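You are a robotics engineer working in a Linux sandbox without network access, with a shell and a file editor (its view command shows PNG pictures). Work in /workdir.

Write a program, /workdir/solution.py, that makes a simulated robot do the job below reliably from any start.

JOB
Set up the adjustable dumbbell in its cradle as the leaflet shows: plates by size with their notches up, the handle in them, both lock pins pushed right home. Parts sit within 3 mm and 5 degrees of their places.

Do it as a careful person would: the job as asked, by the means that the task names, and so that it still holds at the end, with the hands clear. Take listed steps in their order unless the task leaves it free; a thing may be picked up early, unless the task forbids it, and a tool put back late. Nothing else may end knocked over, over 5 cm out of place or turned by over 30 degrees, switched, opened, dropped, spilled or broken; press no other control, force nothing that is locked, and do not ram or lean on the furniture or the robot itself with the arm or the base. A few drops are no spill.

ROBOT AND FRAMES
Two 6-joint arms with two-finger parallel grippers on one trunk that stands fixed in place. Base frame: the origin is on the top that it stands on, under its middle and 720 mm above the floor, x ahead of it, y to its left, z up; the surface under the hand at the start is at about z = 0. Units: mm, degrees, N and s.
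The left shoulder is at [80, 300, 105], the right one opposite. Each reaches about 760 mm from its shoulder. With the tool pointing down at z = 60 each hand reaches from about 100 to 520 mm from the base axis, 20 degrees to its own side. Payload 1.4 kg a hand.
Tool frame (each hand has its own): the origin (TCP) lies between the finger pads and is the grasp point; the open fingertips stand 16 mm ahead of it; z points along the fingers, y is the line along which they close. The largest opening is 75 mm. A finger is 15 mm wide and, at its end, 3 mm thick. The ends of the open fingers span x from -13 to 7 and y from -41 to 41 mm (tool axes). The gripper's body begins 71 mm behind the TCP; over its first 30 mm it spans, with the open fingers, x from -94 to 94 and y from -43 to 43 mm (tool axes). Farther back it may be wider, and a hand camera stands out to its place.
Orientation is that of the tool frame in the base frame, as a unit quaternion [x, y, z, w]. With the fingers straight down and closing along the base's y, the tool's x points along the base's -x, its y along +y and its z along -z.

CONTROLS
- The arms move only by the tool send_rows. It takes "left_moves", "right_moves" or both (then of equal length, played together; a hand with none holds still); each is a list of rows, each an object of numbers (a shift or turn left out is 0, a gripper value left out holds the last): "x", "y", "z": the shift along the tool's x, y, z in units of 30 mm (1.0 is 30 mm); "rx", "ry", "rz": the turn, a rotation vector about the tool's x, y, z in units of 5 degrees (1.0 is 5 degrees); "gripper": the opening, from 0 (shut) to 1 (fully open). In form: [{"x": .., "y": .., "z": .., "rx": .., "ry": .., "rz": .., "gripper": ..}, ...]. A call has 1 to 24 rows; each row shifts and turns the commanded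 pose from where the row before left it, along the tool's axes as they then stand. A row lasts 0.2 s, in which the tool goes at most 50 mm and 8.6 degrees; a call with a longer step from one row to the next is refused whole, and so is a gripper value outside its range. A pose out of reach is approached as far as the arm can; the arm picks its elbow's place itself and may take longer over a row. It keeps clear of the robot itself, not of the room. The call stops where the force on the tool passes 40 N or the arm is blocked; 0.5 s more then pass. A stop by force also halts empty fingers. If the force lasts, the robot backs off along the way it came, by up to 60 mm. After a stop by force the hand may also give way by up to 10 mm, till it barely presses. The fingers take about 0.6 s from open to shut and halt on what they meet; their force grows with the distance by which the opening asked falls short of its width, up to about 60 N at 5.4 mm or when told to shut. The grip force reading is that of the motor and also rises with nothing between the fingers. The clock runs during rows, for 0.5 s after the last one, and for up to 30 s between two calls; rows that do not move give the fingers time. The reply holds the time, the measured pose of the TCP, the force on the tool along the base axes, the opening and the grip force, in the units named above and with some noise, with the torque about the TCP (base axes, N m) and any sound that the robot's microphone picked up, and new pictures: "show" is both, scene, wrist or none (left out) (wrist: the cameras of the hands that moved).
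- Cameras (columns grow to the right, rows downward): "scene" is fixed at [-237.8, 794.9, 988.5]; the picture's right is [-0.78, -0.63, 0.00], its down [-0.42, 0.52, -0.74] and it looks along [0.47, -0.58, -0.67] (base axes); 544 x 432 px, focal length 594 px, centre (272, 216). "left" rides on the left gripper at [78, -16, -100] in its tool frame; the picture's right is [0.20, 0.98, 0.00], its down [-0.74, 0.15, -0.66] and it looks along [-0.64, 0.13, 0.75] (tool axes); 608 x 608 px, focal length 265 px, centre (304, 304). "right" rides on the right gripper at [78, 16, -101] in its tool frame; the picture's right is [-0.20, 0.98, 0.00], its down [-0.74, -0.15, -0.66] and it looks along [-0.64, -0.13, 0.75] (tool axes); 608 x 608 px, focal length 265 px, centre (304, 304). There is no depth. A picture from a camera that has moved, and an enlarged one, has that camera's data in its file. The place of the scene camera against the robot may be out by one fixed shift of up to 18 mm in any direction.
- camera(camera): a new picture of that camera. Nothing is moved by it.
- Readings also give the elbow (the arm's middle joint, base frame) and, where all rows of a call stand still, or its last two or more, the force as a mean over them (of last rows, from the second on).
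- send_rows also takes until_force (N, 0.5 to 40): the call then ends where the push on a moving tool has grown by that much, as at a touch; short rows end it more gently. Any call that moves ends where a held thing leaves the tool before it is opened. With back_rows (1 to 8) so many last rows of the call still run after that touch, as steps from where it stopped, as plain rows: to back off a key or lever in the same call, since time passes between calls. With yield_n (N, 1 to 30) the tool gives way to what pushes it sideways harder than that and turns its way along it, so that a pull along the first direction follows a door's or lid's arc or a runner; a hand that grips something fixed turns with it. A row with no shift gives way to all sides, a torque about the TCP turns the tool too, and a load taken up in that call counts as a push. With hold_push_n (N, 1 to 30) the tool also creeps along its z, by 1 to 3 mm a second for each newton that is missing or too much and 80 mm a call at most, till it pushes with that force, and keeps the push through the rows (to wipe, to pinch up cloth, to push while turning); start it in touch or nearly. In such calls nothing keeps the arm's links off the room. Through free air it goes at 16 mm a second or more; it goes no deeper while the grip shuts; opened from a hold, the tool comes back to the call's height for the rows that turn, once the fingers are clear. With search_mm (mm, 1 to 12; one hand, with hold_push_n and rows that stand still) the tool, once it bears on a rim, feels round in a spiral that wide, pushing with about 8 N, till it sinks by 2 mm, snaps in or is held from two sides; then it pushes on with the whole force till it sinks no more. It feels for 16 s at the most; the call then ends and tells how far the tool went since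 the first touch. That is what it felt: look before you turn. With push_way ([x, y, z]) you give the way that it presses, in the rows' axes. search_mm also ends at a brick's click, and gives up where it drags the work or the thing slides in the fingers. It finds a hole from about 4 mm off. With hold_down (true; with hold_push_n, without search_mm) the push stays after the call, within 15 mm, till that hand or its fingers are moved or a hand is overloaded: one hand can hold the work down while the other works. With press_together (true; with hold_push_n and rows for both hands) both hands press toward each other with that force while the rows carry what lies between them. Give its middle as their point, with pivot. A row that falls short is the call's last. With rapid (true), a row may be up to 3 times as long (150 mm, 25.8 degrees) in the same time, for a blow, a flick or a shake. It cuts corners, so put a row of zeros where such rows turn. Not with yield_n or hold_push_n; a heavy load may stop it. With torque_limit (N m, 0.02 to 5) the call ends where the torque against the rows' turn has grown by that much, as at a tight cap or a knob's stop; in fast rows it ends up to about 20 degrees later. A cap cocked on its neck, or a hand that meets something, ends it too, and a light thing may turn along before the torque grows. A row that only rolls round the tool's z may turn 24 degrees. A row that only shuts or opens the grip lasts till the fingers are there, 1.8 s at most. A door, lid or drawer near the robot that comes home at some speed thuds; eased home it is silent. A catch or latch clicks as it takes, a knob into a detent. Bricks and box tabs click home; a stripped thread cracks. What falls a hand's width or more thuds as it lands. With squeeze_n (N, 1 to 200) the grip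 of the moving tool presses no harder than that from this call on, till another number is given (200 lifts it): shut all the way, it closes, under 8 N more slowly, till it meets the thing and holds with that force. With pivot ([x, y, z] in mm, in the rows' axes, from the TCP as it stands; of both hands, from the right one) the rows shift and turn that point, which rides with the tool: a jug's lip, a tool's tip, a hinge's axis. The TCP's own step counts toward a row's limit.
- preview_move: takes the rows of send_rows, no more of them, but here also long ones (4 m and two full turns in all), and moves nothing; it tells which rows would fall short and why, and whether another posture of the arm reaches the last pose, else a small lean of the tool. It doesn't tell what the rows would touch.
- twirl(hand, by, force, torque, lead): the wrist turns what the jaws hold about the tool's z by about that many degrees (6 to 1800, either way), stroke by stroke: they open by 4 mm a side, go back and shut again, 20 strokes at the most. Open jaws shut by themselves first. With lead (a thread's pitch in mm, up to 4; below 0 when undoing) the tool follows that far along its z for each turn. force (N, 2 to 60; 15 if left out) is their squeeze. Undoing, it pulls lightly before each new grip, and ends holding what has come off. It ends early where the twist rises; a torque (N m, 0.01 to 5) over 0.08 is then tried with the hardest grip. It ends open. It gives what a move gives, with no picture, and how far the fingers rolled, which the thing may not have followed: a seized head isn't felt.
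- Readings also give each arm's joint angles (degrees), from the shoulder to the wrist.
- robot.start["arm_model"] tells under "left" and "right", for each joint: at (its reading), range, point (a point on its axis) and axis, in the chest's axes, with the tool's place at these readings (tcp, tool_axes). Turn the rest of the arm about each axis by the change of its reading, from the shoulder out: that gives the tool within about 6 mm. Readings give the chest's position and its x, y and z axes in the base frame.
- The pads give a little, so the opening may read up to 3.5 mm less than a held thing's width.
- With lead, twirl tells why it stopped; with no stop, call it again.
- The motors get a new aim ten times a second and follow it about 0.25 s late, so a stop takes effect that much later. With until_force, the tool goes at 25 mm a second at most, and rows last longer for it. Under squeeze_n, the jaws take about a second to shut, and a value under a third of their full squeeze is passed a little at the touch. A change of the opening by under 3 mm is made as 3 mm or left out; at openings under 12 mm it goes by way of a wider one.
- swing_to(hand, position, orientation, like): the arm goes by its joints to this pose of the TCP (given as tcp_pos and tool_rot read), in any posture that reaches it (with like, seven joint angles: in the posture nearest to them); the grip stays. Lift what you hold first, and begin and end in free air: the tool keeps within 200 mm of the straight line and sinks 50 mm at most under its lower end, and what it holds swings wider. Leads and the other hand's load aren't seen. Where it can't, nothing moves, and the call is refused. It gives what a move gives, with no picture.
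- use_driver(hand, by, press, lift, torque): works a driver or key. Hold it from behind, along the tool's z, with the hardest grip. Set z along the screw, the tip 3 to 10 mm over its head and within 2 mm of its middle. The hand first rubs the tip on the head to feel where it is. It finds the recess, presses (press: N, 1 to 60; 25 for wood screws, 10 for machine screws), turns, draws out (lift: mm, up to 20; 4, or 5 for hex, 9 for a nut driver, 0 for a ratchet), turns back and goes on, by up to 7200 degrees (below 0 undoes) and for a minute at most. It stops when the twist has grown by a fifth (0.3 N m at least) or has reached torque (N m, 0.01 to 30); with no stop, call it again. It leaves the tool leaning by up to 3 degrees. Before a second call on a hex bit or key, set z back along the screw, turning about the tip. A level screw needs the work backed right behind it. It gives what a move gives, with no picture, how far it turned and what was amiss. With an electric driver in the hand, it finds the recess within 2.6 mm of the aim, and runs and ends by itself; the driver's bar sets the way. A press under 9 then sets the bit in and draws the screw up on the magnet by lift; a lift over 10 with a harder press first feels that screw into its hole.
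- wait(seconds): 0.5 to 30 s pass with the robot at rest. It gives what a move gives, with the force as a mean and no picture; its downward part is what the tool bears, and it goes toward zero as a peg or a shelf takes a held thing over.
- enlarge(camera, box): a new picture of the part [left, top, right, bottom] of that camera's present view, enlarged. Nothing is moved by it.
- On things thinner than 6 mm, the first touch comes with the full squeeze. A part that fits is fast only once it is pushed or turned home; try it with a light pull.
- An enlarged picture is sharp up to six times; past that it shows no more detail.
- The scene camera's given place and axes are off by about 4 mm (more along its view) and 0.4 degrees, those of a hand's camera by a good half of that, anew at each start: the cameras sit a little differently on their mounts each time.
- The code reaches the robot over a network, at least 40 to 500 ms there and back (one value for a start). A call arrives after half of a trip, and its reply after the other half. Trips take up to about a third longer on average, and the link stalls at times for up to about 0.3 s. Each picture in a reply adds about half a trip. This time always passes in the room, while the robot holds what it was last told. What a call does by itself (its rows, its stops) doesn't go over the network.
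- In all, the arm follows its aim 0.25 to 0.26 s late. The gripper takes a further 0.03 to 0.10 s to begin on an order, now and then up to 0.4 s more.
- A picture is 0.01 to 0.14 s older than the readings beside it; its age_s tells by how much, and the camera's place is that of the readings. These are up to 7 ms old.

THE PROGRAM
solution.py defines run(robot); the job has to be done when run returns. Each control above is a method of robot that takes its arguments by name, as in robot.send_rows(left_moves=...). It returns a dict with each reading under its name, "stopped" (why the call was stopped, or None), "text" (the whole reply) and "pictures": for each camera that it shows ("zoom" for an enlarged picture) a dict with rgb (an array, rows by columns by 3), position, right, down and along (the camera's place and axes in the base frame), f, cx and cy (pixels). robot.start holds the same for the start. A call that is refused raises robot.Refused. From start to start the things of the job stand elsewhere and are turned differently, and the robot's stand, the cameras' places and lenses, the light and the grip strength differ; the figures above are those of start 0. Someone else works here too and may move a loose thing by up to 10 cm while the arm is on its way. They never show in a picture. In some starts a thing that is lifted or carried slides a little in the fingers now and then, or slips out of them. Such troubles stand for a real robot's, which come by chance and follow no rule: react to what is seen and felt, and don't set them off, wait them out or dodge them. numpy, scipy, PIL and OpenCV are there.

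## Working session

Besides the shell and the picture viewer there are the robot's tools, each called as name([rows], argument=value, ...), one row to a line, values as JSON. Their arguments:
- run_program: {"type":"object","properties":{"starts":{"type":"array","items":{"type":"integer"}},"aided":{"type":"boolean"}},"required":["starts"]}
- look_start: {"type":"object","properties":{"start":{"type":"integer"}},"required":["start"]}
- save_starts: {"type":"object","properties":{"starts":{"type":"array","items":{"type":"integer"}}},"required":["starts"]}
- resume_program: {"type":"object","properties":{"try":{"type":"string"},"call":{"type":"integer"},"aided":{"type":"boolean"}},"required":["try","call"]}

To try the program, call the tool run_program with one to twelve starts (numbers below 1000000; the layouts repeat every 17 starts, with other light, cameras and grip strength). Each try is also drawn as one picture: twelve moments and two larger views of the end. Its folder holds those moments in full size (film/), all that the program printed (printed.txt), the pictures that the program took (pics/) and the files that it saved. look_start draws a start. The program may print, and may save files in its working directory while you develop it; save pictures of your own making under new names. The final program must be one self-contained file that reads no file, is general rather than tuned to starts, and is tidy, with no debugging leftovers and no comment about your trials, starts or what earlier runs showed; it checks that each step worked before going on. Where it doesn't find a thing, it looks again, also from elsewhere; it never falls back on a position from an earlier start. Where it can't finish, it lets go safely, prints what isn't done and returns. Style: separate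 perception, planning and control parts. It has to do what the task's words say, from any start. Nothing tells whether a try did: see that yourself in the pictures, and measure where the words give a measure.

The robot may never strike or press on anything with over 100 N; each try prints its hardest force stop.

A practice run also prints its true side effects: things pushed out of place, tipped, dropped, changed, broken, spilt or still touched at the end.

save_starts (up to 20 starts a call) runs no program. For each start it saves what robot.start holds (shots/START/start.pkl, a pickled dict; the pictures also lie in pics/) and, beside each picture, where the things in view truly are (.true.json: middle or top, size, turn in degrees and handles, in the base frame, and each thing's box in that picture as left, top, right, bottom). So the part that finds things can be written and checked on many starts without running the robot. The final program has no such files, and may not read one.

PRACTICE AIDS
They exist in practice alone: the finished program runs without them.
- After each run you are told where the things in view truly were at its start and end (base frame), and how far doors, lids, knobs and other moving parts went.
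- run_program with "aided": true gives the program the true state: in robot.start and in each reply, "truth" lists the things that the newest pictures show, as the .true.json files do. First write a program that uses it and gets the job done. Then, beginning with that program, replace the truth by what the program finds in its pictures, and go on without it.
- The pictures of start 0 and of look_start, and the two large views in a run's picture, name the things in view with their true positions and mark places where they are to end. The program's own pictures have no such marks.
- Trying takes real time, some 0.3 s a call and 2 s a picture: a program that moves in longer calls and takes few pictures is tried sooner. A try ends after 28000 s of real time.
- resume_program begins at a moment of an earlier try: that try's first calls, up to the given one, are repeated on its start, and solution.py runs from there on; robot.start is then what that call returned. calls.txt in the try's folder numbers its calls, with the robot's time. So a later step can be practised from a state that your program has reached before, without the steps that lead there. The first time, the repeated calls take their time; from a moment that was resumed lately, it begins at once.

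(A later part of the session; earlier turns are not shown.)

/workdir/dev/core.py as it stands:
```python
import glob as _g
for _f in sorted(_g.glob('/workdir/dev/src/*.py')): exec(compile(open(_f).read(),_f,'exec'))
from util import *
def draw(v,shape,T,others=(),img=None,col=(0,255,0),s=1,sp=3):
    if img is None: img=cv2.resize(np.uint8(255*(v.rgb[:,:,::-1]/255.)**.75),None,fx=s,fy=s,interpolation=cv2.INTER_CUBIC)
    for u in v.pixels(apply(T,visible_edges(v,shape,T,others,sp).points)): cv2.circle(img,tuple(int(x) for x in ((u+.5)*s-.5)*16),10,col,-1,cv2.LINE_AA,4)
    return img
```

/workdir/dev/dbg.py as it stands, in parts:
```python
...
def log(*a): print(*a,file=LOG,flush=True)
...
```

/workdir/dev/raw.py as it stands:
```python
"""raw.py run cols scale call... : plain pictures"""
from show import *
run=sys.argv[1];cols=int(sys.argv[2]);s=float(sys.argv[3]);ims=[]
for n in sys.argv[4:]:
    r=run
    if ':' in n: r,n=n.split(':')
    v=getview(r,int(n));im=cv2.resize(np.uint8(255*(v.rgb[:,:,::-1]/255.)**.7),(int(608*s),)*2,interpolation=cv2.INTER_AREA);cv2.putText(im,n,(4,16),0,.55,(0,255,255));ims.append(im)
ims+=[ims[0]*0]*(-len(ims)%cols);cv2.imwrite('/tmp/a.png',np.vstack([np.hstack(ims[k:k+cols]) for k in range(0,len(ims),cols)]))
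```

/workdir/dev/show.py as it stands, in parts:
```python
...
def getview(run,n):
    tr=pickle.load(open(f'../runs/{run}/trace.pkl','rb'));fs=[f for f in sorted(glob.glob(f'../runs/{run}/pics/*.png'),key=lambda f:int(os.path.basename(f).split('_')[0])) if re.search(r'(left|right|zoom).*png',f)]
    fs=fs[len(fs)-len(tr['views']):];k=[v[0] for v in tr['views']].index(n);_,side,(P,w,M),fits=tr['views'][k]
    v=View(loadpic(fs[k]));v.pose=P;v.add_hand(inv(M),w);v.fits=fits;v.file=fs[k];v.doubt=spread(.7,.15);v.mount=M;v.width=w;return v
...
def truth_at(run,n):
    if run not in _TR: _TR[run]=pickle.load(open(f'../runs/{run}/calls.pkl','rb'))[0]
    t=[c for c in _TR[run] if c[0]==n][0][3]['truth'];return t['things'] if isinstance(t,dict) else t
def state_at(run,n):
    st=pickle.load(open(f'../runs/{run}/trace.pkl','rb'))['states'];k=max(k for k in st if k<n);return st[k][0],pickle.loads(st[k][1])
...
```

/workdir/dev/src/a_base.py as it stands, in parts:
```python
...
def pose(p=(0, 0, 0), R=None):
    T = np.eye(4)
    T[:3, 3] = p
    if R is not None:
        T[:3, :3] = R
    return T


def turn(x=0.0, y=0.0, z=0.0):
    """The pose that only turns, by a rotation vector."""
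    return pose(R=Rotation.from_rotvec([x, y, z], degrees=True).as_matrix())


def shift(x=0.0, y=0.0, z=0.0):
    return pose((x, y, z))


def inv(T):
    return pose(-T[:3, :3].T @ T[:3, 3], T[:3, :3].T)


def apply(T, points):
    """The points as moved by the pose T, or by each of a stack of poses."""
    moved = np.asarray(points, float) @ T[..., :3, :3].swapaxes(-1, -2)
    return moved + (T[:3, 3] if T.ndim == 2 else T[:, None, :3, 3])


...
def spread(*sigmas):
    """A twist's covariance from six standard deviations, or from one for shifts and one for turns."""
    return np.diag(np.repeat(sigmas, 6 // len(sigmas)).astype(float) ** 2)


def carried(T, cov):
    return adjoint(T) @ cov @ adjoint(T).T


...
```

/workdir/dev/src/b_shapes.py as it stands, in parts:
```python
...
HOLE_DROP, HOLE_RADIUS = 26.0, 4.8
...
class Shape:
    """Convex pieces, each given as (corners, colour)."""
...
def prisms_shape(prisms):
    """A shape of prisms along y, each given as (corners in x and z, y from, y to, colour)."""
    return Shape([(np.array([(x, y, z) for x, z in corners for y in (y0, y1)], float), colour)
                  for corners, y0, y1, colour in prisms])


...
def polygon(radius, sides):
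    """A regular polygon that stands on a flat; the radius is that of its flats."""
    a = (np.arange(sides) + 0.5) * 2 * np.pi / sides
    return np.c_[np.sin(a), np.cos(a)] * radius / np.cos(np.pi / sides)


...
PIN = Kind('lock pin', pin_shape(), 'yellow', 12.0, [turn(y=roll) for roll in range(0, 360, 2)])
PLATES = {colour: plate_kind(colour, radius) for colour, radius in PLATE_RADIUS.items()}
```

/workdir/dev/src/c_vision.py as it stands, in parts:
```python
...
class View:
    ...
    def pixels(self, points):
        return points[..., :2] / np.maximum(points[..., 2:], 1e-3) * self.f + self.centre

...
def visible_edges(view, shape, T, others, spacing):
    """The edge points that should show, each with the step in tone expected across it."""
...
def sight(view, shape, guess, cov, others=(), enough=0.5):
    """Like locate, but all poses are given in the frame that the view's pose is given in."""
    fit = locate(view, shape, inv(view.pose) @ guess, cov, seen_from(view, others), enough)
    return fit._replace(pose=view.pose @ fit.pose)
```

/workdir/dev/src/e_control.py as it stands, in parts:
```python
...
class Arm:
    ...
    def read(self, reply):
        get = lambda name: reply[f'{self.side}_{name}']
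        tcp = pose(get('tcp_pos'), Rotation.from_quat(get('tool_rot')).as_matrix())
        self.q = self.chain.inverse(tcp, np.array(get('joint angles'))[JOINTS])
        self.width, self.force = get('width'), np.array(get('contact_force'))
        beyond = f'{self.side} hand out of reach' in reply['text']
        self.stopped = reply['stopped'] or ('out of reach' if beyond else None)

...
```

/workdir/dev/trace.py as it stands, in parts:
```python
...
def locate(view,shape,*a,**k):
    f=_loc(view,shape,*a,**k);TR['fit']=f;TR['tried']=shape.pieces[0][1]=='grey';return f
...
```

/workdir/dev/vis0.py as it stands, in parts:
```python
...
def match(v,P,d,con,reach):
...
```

```bash
cd /workdir/runs; grep -n -E "^==|TROUBLE|stray|plan|STOPPED|FAILED|END" 020_start108/log.txt | cut -c1-220 | head -70; sed -n "/== push the right/,\$p" 020_start108/log.txt | grep -v orient | cut -c1-170 | head -50
```

```text
1:== find the cradle with the left hand call 0 t 0.0 real 0
11:== find the cradle with the right hand call 9 t None real 15
23:== seat a red plate in slot 6 of the left end call 20 t None real 33
72:== seat a red plate in slot 5 of the left end call 50 t None real 81
98:== seat a red plate in slot 6 of the right end call 70 t None real 109
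137:== seat a red plate in slot 5 of the right end call 94 t None real 145
169:== seat a blue plate in slot 4 of the left end call 118 t None real 181
178:  go 127 l [ 80. 257. 220.] err [  8.   -1.7 -60.   -0.3  -2.1  -0.1] F [-2.2 -0.7 -1.3] w 0.0 STOPPED stopped in row 5 (left hand): the held thing left the tool; the commanded pose is now the measured one q [11. 12.
189:TROUBLE 128 the blue plate slipped out of the fingers
190:== seat a blue plate in slot 4 of the left end call 128 t 200.3 real 195
198: stray 134 blue plate 3 (array([ 99.9, 255.9,  48.3,  -0.5,   0.2,   0.2]), 'normal', array([-0.  ,  1.  , -0.01]), 'up', array([0.  , 0.01, 1.  ]), 'true-est [-1.9  0.1  2.7] y-90.0 t0')
205:  go 141 l [ 73. 256. 218.] err [ 10.2  -0.5 -58.8   1.8  -2.7   0.2] F [-1.8  0.4 -0.6] w 0.0 STOPPED stopped in row 4 (left hand): the held thing left the tool; the commanded pose is now the measured one q [12. 11.
216:TROUBLE 142 the blue plate slipped out of the fingers
217:== seat a blue plate in slot 4 of the left end call 142 t 219.1 real 213
225: stray 148 blue plate 3 (array([ 94.9, 255.7,  47.6,  -1.2,   0.4,  -0.1]), 'normal', array([ 0.  ,  1.  , -0.02]), 'up', array([0.01, 0.02, 1.  ]), 'true-est [-2.9  0.3  3.4] y-90.0 t0')
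254:== seat a blue plate in slot 3 of the left end call 170 t None real 256
289:== seat a blue plate in slot 4 of the right end call 196 t None real 305
323:== seat a blue plate in slot 3 of the right end call 222 t None real 359
330:  go 229 r [  82. -328.  220.] err [  8.2  -2.  -63.9  -0.3  -2.7  -0. ] F [-1.3  0.1 -2.2] w 0.0 STOPPED stopped in row 4 (right hand): the held thing left the tool; the commanded pose is now the measured one q [ -8
341:TROUBLE 230 the blue plate slipped out of the fingers
342:== seat a blue plate in slot 3 of the right end call 230 t 354.1 real 368
350: stray 236 blue plate 3 (array([  99.3, -330.7,   48.5,    0.7,    0.9,    0.2]), 'normal', array([-0.  ,  1.  ,  0.01]), 'up', array([ 0.02, -0.01,  1.  ]), 'true-est [-1.3 -1.3  2.5] y-91.0 t0')
385:== seat a black plate in slot 2 of the left end call 262 t None real 434
414:== seat a black plate in slot 1 of the left end call 284 t None real 487
440:== seat a black plate in slot 2 of the right end call 304 t None real 534
468:== seat a black plate in slot 1 of the right end call 326 t None real 595
500:== lay the handle in the plates call 350 t None real 662
609:== push the left lock pin home call 419 t None real 899
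651:== push the right lock pin home call 458 t None real 981
754:TROUBLE 559 the lock pin does not show at its place
755:== push the right lock pin home call 559 t None real 1188
765: stray 566 lock pin 3 None
774: stray 568 lock pin 4 None
783: stray 570 lock pin 5 None
791: stray 572 lock pin 5 None
796: stray 574 lock pin 5 None
805: stray 576 lock pin 5 None
814: stray 578 lock pin 5 None
823: stray 580 lock pin 5 (array([  11.4, -206.8,   22.5,  -58. ,   42.4,  -63. ]), 'normal', array([ 0.36,  0.12, -0.92]), 'up', array([0.88, 0.28, 0.38]), 'true-est [18.9  7.2  2.2] y75.0 t180')
824:TROUBLE 580 there is no way to take the lock pin and put it down
825:== push the right lock pin home call 580 t None real 1274
826:TROUBLE 580 there is no way to take the lock pin and put it down
827:== push the right lock pin home call 580 t None real 1274
828:TROUBLE 580 there is no way to take the lock pin and put it down
829:== push the right lock pin home call 580 t None real 1274
830:TROUBLE 580 there is no way to take the lock pin and put it down
831:== push the right lock pin home call 580 t None real 1274
832:TROUBLE 580 there is no way to take the lock pin and put it down
833:== push the right lock pin home call 580 t None real 1274
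834:TROUBLE 580 there is no way to take the lock pin and put it down
835:== push the right lock pin home call 580 t None real 1274
836:TROUBLE 580 there is no way to take the lock pin and put it down
837:== push the right lock pin home abandon call 580 t None real 1274
838:== clear call 580 t None real 1274
843:END calls 582 t None real 1283
== push the right lock pin home call 458 t None real 981
  go 459 l [ -1. 198. 159.] err [ 2.8  0.1  2.5 -0.  -0.1 -0.1] F [ 0.2 -0.1 -0.5] w 33.7 
  go 461 l [-29. 181. 236.] err [ 0.3 -4.2 15.1 -0.8  0.2 -0.6] F [0.2 0.4 0.2] w 75.0 
  go 463 r [-103. -270.  166.] err [ 1.3  1.7 -3.4  0.1  0.7  0.6] F [0.2 0.  1.2] w 75.0 
  sight 464 yellow 0.57 141 [-119.1 -324.5   11.3    0.     0.   178.9] true-est [-1.7 -0.5  0.7] y-179.0 t90
 found lock pin [[-119.0, -325.0, 11.0, 0.0, 0.0, 179.0]]
  go 465 r [-120. -348.  110.] err [-11.6   1.2  -2.2  -3.2  -0.4  -0.4] F [ 0.  -0.4  0.3] w 50.0 
  sight 466 yellow 0.53 128 [-119.2 -322.4   10.8    0.    -0.3 -179.7] true-est [-0.6 -2.6  1.3] y-179.0 t90
  go 467 r [-119. -346.   65.] err [-5.4  0.7 -3.4 -0.9  0.2  0. ] F [ 0.8 -1.3 -0.1] w 50.0 
  sight 468 yellow 0.49 130 [-119.2 -322.3   11.2   -0.     0.1 -179.8] true-est [-0.7 -2.7  0.8] y-179.0 t90
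  go 469 r [-119. -345.   35.] err [-3.4  1.5 -3.4  0.2  0.   0.1] F [ 0.  -0.4 -0.1] w 50.0 
  sight 470 yellow 0.49 128 [-119.4 -322.7   11.8   -0.1    0.2 -179.9] true-est [-0.6 -2.3  0.1] y-179.0 t90
  go 471 r [-119. -346.   21.] err [-2.8 -0.3 -1.6  0.1  0.6 -0.2] F [ 0.2  1.1 -0.2] w 50.0 
  grip 472 0 22.4 
  go 473 r [-121. -347.   67.] err [ 5.6 -1.7 -1.5 -1.2 -0.5  0.3] F [-0.5 -0.4 -1. ] w 22.4 
  go 474 r [ -56. -338.   63.] err [-0.1  2.1 -2.2  0.6  0.   0.2] F [-1.2  1.3 -0.9] w 22.4 
  sight 475 yellow 0.83 122 [ -54.9 -311.1   55.8   -0.1    1.2 -179.4] true-est [-0.7 -3.9 -2.3] y154.0 t90
  go 476 r [  -0. -295.   43.] err [-2.2  3.5 -1.   0.7 -0.   0.2] F [-2.3  0.2 -0.5] w 22.4 
  go 478 r [  -0. -286.   43.] err [-1.6  1.2 -2.2  0.4  0.5  0.5] F [ 0.7 -1.6 -0.4] w 22.4 
  go 480 r [  -0. -284.   43.] err [-0.3 -0.7 -0.8  0.   0.2 -0.3] F [ 0.9 -1.7 -0.1] w 22.4 
  go 482 r [  -0. -282.   43.] err [ 0.2  0.6  0.5 -0.2  0.2 -0.1] F [ 1.1 -1.  -0.6] w 22.4 
  go 484 r [  -0. -265.   43.] err [ 3.6 -8.8  1.  -1.1 -1.5  0.1] F [-0.4 -6.3  1.5] w 22.4 
  go 486 r [  -0. -286.   46.] err [ 2.   1.5  0.2 -0.3 -0.6  0.2] F [-1.5  1.  -0.1] w 22.4 
  go 488 r [  -0. -284.   46.] err [-1.2 -0.5  1.1  0.1  0.1  0.2] F [ 1.2 -0.4  0.1] w 22.4 
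  go 490 r [  -0. -282.   46.] err [-0.6 -1.  -0.3  0.1  0.2  0.2] F [ 1.  -0.4 -0.6] w 22.4 
  go 492 r [  -0. -265.   46.] err [ 3.3 -9.4  0.4 -0.8 -1.1 -0.7] F [-0.7 -7.5  0.2] w 22.4 
  go 494 r [  -0. -286.   40.] err [ 1.7  0.   0.7  0.1 -0.  -0.3] F [-1.6  0.9 -0.2] w 22.4 
  go 496 r [  -0. -284.   40.] err [-0.8  0.   0.4  0.2 -0.1 -0.1] F [ 1.5 -0.6 -0.5] w 22.4 
  go 498 r [  -0. -282.   40.] err [-0.2  0.4 -0.2  0.   0.  -0. ] F [ 0.5 -1.5 -1.2] w 22.4 
  go 500 r [  -0. -265.   40.] err [ 2.9 -8.9 -0.3 -1.  -1.3 -0.4] F [-0.6 -6.5  0.8] w 22.4 
  go 502 r [  -3. -286.   43.] err [ 2.1 -0.8 -0.3  0.  -0.2  0. ] F [-0.6 -0.7 -0.5] w 22.4 
  go 504 r [  -3. -284.   43.] err [-0.4  0.1 -0.4 -0.   0.2 -0.2] F [ 0.8 -0.1 -0.5] w 22.4 
  go 506 r [  -3. -265.   43.] err [ 1.3 -7.7 -0.2 -1.1 -1.5 -0.4] F [ 1.  -6.9  1. ] w 22.4 
  go 508 r [   3. -286.   43.] err [-0.4 -0.3  0.2 -0.2  0.1  0.1] F [-0.9  0.9 -0.5] w 22.4 
  go 510 r [   3. -284.   43.] err [-1.2 -0.8 -1.  -0.1  0.  -0.2] F [ 0.4 -0.9 -0.5] w 22.4 
  go 512 r [   3. -265.   43.] err [ 2.  -7.5 -0.2 -0.8 -1.3 -0.3] F [ 0.2 -6.   0.1] w 22.4 
  go 514 r [  -0. -286.   49.] err [ 1.6  0.1  0.5 -0.1 -0.2 -0. ] F [-0.9  0.9 -0.3] w 22.4 
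  go 516 r [  -0. -284.   49.] err [ 0.7  0.3  0.8  0.  -0.   0.1] F [ 0.2 -0.5 -2. ] w 22.4 
  go 518 r [  -0. -282.   49.] err [-2.1 -0.1 -0.7  0.2  0.4 -0.3] F [ 2.1 -0.8  0. ] w 22.4 
  go 520 r [  -0. -265.   49.] err [  2.5 -11.3  -4.3  -2.3  -1.1   0.2] F [ 0.4 -7.4 -0.7] w 22.4 
  go 522 r [  -0. -286.   37.] err [ 0.7  0.8  1.2 -0.2 -0.7  0.3] F [-1.5  0.8  0.9] w 22.4 
  go 524 r [  -0. -284.   37.] err [ 0.2 -0.1 -1.4  0.2  0.2 -0.1] F [-0.1 -0.1  0.2] w 22.4 
  go 526 r [  -0. -282.   37.] err [-0.5  1.1 -0.7  0.1  0.3  0.2] F [ 1.4 -0.9 -0.8] w 22.4 
  go 528 r [  -0. -265.   37.] err [ 2.6 -6.1 -1.1 -0.7 -0.9 -0.3] F [ 0.1 -5.1 -0.1] w 22.4 
  go 530 r [  -3. -286.   47.] err [-0.4 -0.8  0.4 -0.2 -0.  -0.1] F [-0.8  0.7 -1.1] w 22.4 
  go 532 r [  -3. -284.   47.] err [ 0.  -0.1  1.2 -0.2  0.1 -0.2] F [ 0.2  0.1 -0.4] w 22.4 
  go 534 r [  -3. -282.   47.] err [-0.2  3.1  0.6  0.5  0.1  0. ] F [ 2.1 -1.6 -0.3] w 22.4 
  go 536 r [  -3. -265.   47.] err [  2.2 -10.9  -4.2  -1.9  -1.4  -0.2] F [-0.3 -6.8 -0.3] w 22.4 
  go 538 r [   3. -286.   47.] err [ 0.9 -0.1 -0.2  0.1 -0.2  0.2] F [-0.6  1.2 -0.2] w 22.4 
  go 540 r [   3. -284.   47.] err [-0.   0.3 -1.   0.1  0.2 -0.4] F [ 2.2  0.  -0.7] w 22.4 
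```

View /workdir/runs/020_start108/film.png

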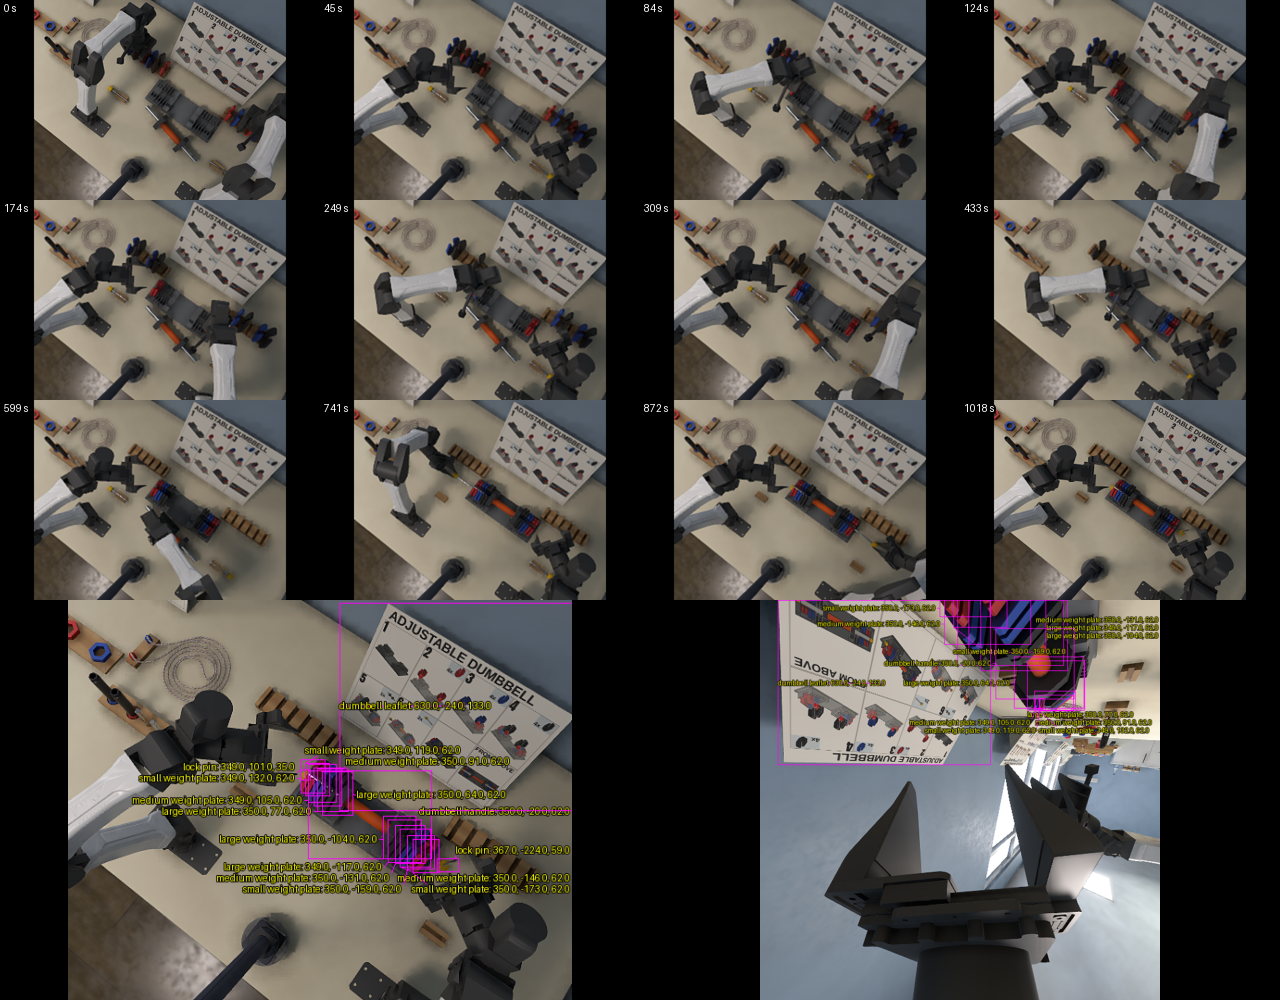

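```bash
cd /workdir/dev; export OMP_NUM_THREADS=1 OPENBLAS_NUM_THREADS=1; sed -n "/== push the right/,/TROUBLE/p" ../runs/020_start108/log.txt | grep -v orient | cut -c1-170 | sed -n '51,70p'; python3 -W ignore - <<'P'
from show import *
for n in (475,477,483,485,493,521,543,545,547,549,551,553,555,559):
    try:
        t=[t for t in truth_at('020_start108',n) if 'pin' in t['name'] and t['centre'][1]<0];print(n,[(x['centre'],x['yaw'],x['tilt'],x['foot_top_z']) for x in t])
    except Exception as e: print(n,e)
P
python3 -W ignore raw.py 020_start108 3 0.75 475 483 485 493 545 551
```

```text
  go 542 r [   3. -282.   47.] err [-0.4 -0.1 -0.9 -0.1 -0.   0.2] F [ 0.9 -1.9 -0.3] w 22.4 
  go 544 r [   3. -265.   47.] err [ 1.  -0.5  2.   0.6  0.  -0.4] F [ 0.5 -0.9  0.5] w 22.4 
  go 546 r [   3. -237.   47.] err [ 1.7  0.8  4.6  1.1 -0.6 -0.3] F [ 0.1 -2.   0.4] w 22.3 
  go 548 r [   3. -207.   47.] err [ 2.5 -1.2  3.6  0.3 -0.8  0.2] F [ 1.3 -3.6  1.3] w 21.9 
  go 550 r [   3. -181.   47.] err [ 3.3 -6.9  2.1 -0.7 -1.1 -0.2] F [ 0.6 -6.9  1.5] w 21.9 
  go 552 r [   3. -181.   47.] err [ 2.4 -2.7  4.1  0.7 -0.9 -0.3] F [ -0.7 -13.    3.5] w 21.9 
  go 554 r [   3. -181.   47.] err [ 1.9 -2.5  4.2  0.8 -0.6 -0.3] F [  0.5 -16.8   1.4] w 21.9 
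  grip 557 34 33.8 
  go 558 r [   6. -207.   77.] err [1.7 3.4 2.6 0.6 0.  0.3] F [-0.8  1.3 -1.1] w 33.8 
  sight 559 yellow 0.22 35 [  -0.  -159.6   36.    -0.     0.  -180. ] true-est [ 17.  -81.4  23. ] y75.0 t180
TROUBLE 559 the lock pin does not show at its place
== push the right lock pin home call 559 t None real 1188
  go 560 r [   8. -200.  159.] err [ 1.8 -0.   0.3 -0.2 -0.4 -0. ] F [-0.8  0.2 -2.3] w 33.8 
  go 561 r [  14. -160.  200.] err [-0.2  6.5  1.6  1.8  1.7  0.2] F [ 1.8 -0.1  0.4] w 75.0 
  go 563 r [  36. -234.  200.] err [ 1.5 -0.8 -3.1 -0.4 -0.   0.4] F [0.4 0.6 0.7] w 75.0 
  go 565 r [ 103. -160.  215.] err [-0.8 -1.4 -2.   0.   0.5 -0.1] F [-3.3 -0.9 -2.8] w 75.0 
  sight 566 yellow 0.29 60 [  19.5 -192.8   14.5  169.3  -18.6  -48.2] true-est [ -9.4 -47.3  48.4] y75.0 t180
  sight 566 yellow 0.38 69 [  18.7 -194.1   13.1  169.   -15.1  -48.2] true-est [ -7.1 -46.2  49.9] y75.0 t180
  sight 566 yellow 0.00 0 [  18.7 -194.1   13.1  169.   -15.1  -48.2] true-est [ -7.1 -46.2  49.9] y75.0 t180
 stray 566 lock pin 3 None
475 [([294.0, -298.0, 54.0], 154.0, 90, [42.0, 67.0])]
477 [([349.0, -253.0, 35.0], 154.0, 90, [22.0, 47.0])]
483 [([352.0, -243.0, 36.0], -164.0, 90, [24.0, 49.0])]
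485 [([355.0, -236.0, 37.0], 2.0, 90, [25.0, 49.0])]
493 [([355.0, -236.0, 42.0], 65.0, 91, [29.0, 56.0])]
521 [([353.0, -240.0, 47.0], 70.0, 98, [26.0, 68.0])]
543 [([355.0, -246.0, 55.0], 74.0, 105, [27.0, 83.0])]
545 [([357.0, -230.0, 59.0], 73.0, 106, [31.0, 88.0])]
547 [([356.0, -201.0, 67.0], 71.0, 112, [33.0, 101.0])]
549 [([357.0, -179.0, 76.0], 66.0, 125, [31.0, 122.0])]
551 [([357.0, -173.0, 88.0], 70.0, 144, [31.0, 145.0])]
553 [([357.0, -172.0, 92.0], 70.0, 147, [34.0, 150.0])]
555 [([357.0, -172.0, 92.0], 70.0, 148, [34.0, 150.0])]
559 [([367.0, -224.0, 59.0], 75.0, 180, [0.0, 118.0])]
```

View /tmp/a.png

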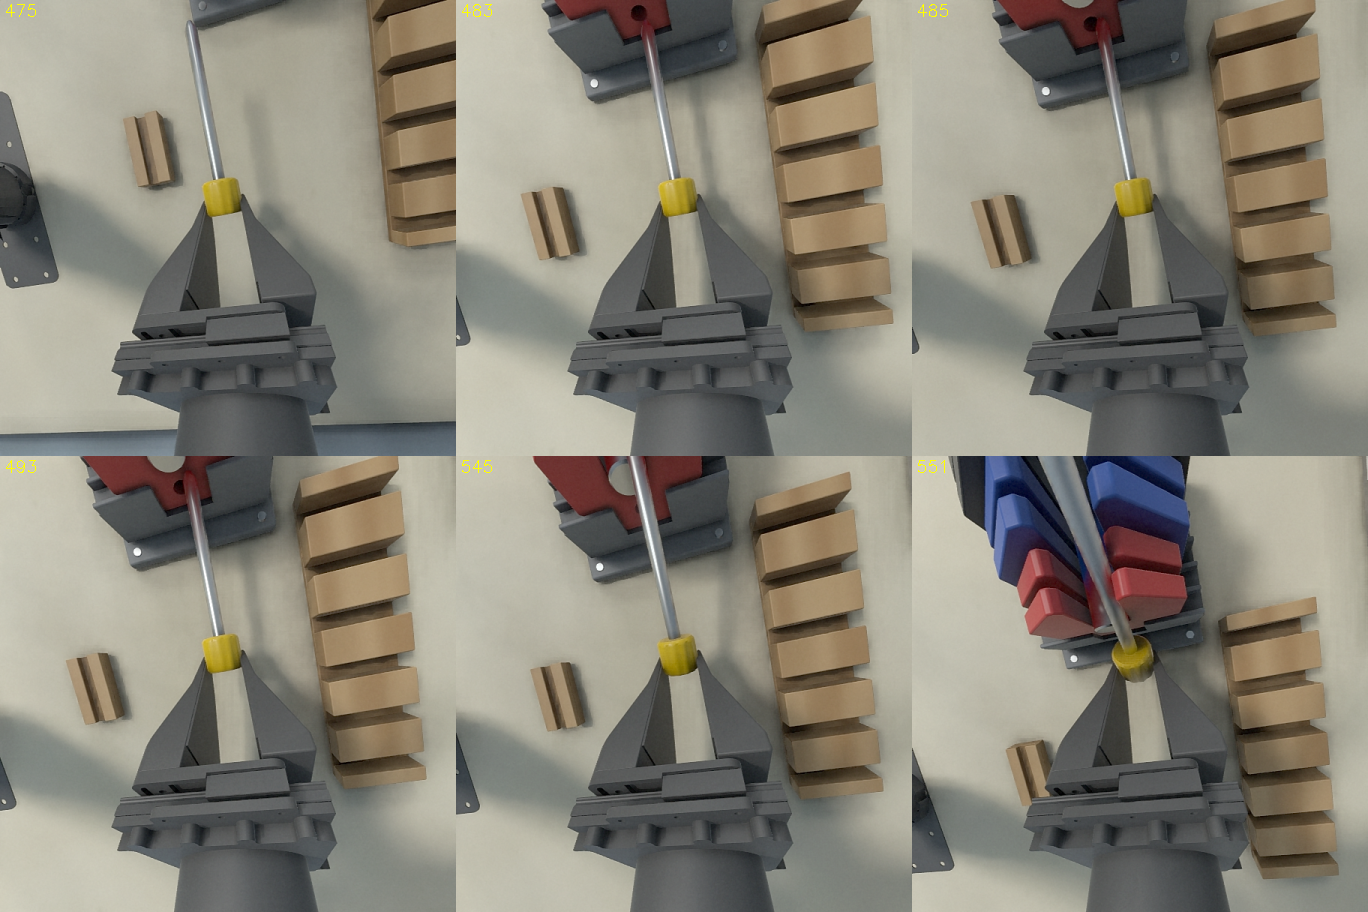

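```bash
cd /workdir/dev; export OMP_NUM_THREADS=1 OPENBLAS_NUM_THREADS=1; cat > t_pin.py <<'P'
from show import *
run=sys.argv[1];n0=int(sys.argv[2]);ims=[]
v=getview(run,n0);H=inv(v.pose)@v.fits[-1][1];cr=Shape(state_at(run,n0)[1]['pieces'])
for n in map(int,sys.argv[3:]):
    v=getview(run,n);s=4;im=draw(v,cr,inv(v.pose),s=s,sp=2);draw(v,PIN.shape,H,img=im,s=s,col=(0,255,255),sp=2)
    ims.append(im[:300*s//1,170*s:340*s][:1000])
cv2.imwrite('/tmp/a.png',np.hstack(ims))
P
python3 -W ignore t_pin.py 020_start108 475 477 483; cd ../runs; for f in 019_start1{01,03,05,09,11,12} 020_start104 018_start28 018_start5; do awk '/^==.*pin/{if(n)printf "%d ",c; n=1;c=0} /go .* -?2[67][0-9]\. +4[0-9]\.\]|go .* -?2[67][0-9]\. +3[0-9]\.\]/{c++} END{print c, FILENAME}' $f/log.txt; done; grep -h "sight.*yellow 0.[6-9]" 019*/log.txt 020*/log.txt | awk '$9>30' | cut -c1-130 | head -30
```

```text
2 3 019_start101/log.txt
2 2 019_start103/log.txt
1 1 019_start105/log.txt
2 3 019_start109/log.txt
2 3 019_start111/log.txt
4 1 019_start112/log.txt
1 1 020_start104/log.txt
 018_start28/log.txt
 018_start5/log.txt
  sight 450 yellow 0.88 118 [ -57.3 -314.6   54.4   -0.2    0.4  179.3] true-est [-1.1 -3.4 -1.3] y-83.0 t89
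  sight 384 yellow 0.87 116 [ -56.6 -315.4   52.1   -0.     1.5  179.8] true-est [ 0.5 -5.6  1.5] y-82.0 t90
  sight 406 yellow 0.73 21 [   0.1 -156.9   35.9    0.     0.  -179.9] true-est [-0.1 -1.1 -0.9] y-180.0 t90
  sight 385 yellow 0.87 119 [ -54.3 -315.    56.1   -0.6   -0.2 -179.5] true-est [-0.4 -4.  -2.1] y-148.0 t89
  sight 402 yellow 0.82 119 [ -55.  -314.7   56.5   -0.    -0.1 -180. ] true-est [-0.  -5.3 -2.5] y-158.0 t90
  sight 392 yellow 0.85 117 [ -57.  -316.    56.5   -0.2   -0.5  179.3] true-est [-0.5 -4.  -2.7] y-37.0 t90
  sight 388 yellow 0.84 120 [ -56.3 -314.4   56.4   -0.5   -0.6 -178.8] true-est [ 1.1 -5.6 -1.2] y-150.0 t90
  sight 406 yellow 0.78 124 [ -57.8 -316.6   57.1   -0.4   -0.   178.9] true-est [ 0.  -2.4 -2.1] y-42.0 t90
  sight 475 yellow 0.83 122 [ -54.9 -311.1   55.8   -0.1    1.2 -179.4] true-est [-0.7 -3.9 -2.3] y154.0 t90
```

View /tmp/a.png

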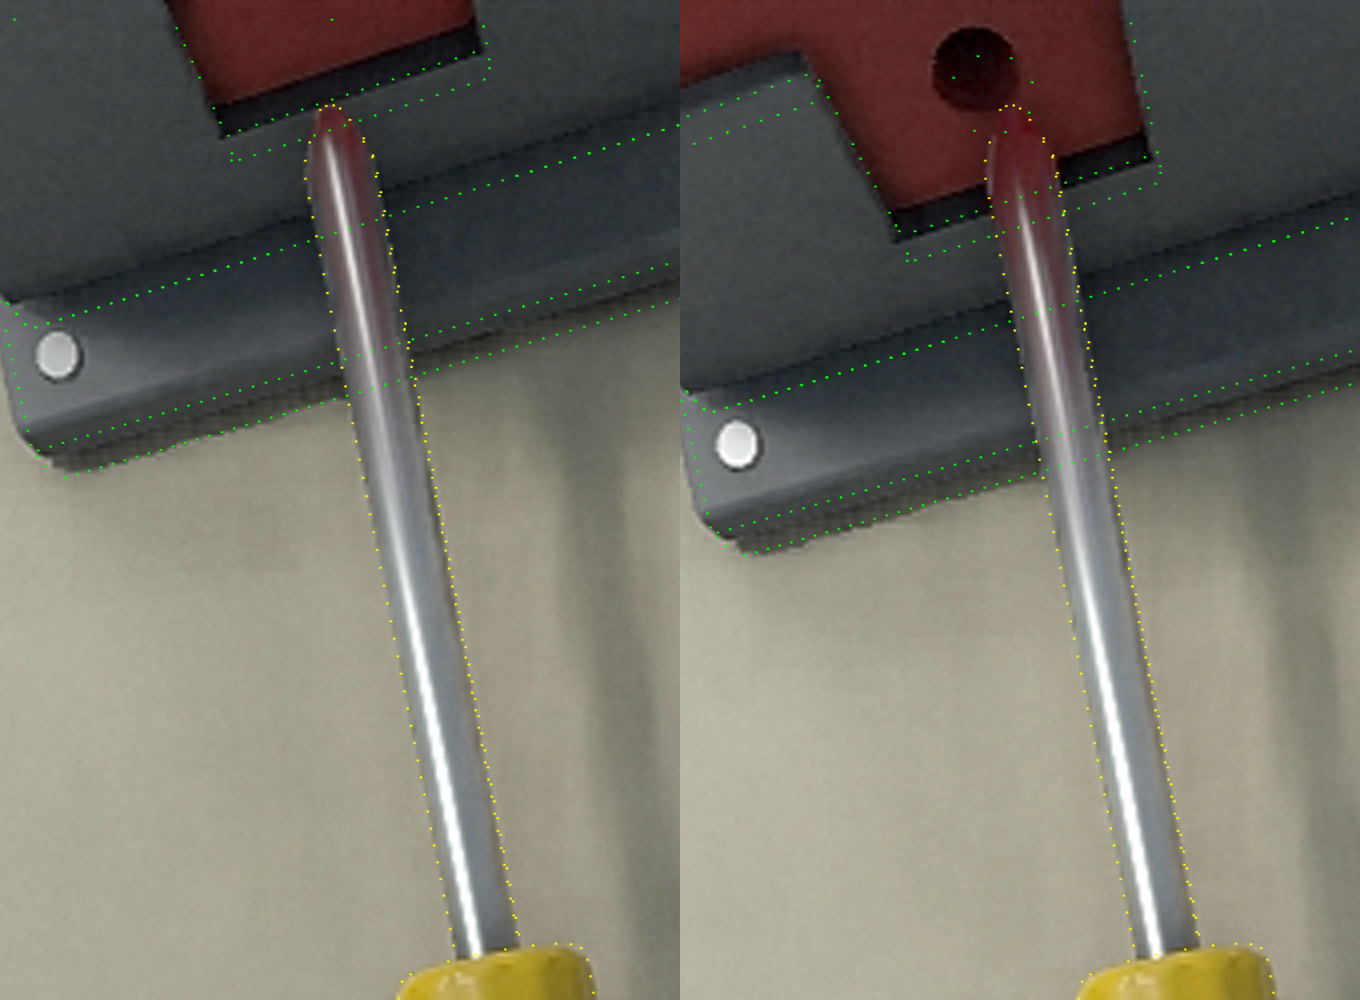

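```bash
cd /workdir/dev; export OMP_NUM_THREADS=1 OPENBLAS_NUM_THREADS=1; cat > t_pin2.py <<'P'
from show import *
HOLE=prisms_shape([(polygon(HOLE_RADIUS,32),-.1,.1,'black')]);ims=[]
for run in ('020_start108','020_start104','019_start101','019_start112','019_start109','019_start111'):
    L=open(f'../runs/{run}/log.txt').read().split('\n')
    for l in L:
        m=re.match(r'  sight (\d+) yellow .* \[ *(-?5\d\.\d*) +(-?3[01]\d)',l)
        if not m: continue
        n0=int(m[1]);e=np.sign(int(m[3]));v=getview(run,n0);H=inv(v.pose)@v.fits[-1][1];cr=Shape(state_at(run,n0)[1]['pieces'])
        for n in (n0+2,n0+4):
            v=getview(run,n);oth=[(PIN.shape,H)];D=spread(2,.3)
            D=carried(v.pose,D)
            E=visible_edges(v,cr,inv(v.pose),oth,3.0)
            f=locate(v,cr,inv(v.pose),2*D,oth,.62)
            P=inv(f.pose);tip0=apply(v.pose@H,[0,-37,0]);tip=apply(P@H,[0,-37,0]);v.pose=P
            C=np.array([350,min((-20,-70,-120),key=lambda y:abs(y-[t for t in truth_at(run,n0-11 if 0 else n) if 'pin' in t['name']][0]['centre'][1]*0-{'108':-20,'104':-70}.get(run[-3:],0))),0])
            home=turn(z=90-90*e)@shift(0,157.8,36)
            h=sight(v,HOLE,home,spread(2,.05,2,.05,.05,.05),[(PLATES['red'].blocks,shift(0,e*152.8,62)),(PIN.shape,P@H)],.5)
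            print(run,n,len(E.points),'%.2f'%f.support,'moved',(tip-tip0).round(1),'hole %.2f'%h.support,h.count,(h.pose[:3,3]-home[:3,3]).round(1))
            if n==n0+4 and len(ims)<8:
                s=3;im=draw(v,cr,inv(v.pose),s=s,sp=2);draw(v,HOLE,inv(v.pose)@h.pose,img=im,s=s,col=(0,255,255));u=int(v.pixels(apply(inv(P),home[:3,3]))[0]*s);ims.append(im[:400,u-180:u+180])
cv2.imwrite('/tmp/a.png',np.vstack([np.hstack(ims[:4]),np.hstack(ims[4:8])]))
P
python3 -W ignore t_pin2.py
```

```text
020_start108 436 202 0.68 moved [-0.2 -0.8 -1. ] hole 0.00 0 [ 0. -0. -0.]
020_start108 438 240 0.67 moved [-0.1 -0.5 -0.7] hole 0.70 74 [-0.1 -0.   0. ]
020_start108 477 209 0.51 moved [ 0.1 -0.5  0.8] hole 0.00 12 [-0.  0. -0.]
020_start108 479 233 0.49 moved [ 0.2 -0.2  0.2] hole 0.84 42 [-0.8  0.   3.1]
020_start104 369 197 0.66 moved [ 2.3  0.1 -1.8] hole 0.00 0 [-0.  0.  0.]
020_start104 371 213 0.67 moved [-0.3 -0.8 -0.8] hole 0.76 31 [-0.3 -0.   0.3]
020_start104 408 208 0.47 moved [ 0.1 -0.4  0.5] hole 0.00 0 [ 0. -0.  0.]
020_start104 410 248 0.42 moved [ 0.2 -0.4  0.7] hole 0.77 85 [0.1 0.  3.5]
019_start101 410 229 0.69 moved [-0.1 -0.6 -0.7] hole 0.72 42 [ 0.7 -0.   0.5]
019_start101 412 266 0.68 moved [-0.2 -0.5 -0.7] hole 0.71 86 [ 0.7 -0.   0.1]
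019_start101 452 230 0.47 moved [-0.4  0.2 -0.3] hole 0.81 24 [-0.7  0.   2.6]
019_start101 454 251 0.59 moved [ 1.5 -2.  -1. ] hole 0.86 84 [0.4 0.  0.6]
019_start112 341 192 0.70 moved [-0.  -0.5 -0.7] hole 0.00 0 [-0.  0. -0.]
019_start112 343 230 0.69 moved [-0.  -0.3 -0.4] hole 0.60 46 [ 0.4 -0.   0.7]
019_start112 390 212 0.46 moved [ 0.5 -1.1  1.6] hole 0.00 17 [-0. -0.  0.]
019_start112 392 245 0.46 moved [ 0.4 -0.9  1.2] hole 0.84 84 [-0.5  0.   3.5]
019_start109 363 205 0.67 moved [-0.2 -0.6 -0.7] hole 0.00 0 [ 0. -0.  0.]
019_start109 365 245 0.65 moved [-0.1 -0.2 -0.2] hole 0.58 86 [ 0.1 -0.   0. ]
019_start109 404 221 0.49 moved [ 0.1 -0.5  0.6] hole 0.00 0 [0.1 0.  3.3]
019_start109 406 245 0.45 moved [ 0.2 -0.5  0.9] hole 0.75 84 [-0.5  0.   3.5]
019_start111 353 219 0.68 moved [-0.2 -0.7 -0.8] hole 0.75 29 [ 0.1 -0.   0.6]
019_start111 355 244 0.67 moved [-0.3 -0.8 -1.1] hole 0.67 85 [ 0.3 -0.   0.1]
019_start111 394 191 0.47 moved [-0.6 -3.  -2.4] hole 0.00 0 [-0. -0.  0.]
019_start111 396 202 0.49 moved [-0.9  1.1 -1.9] hole 0.00 0 [-0. -0.  0.]
```

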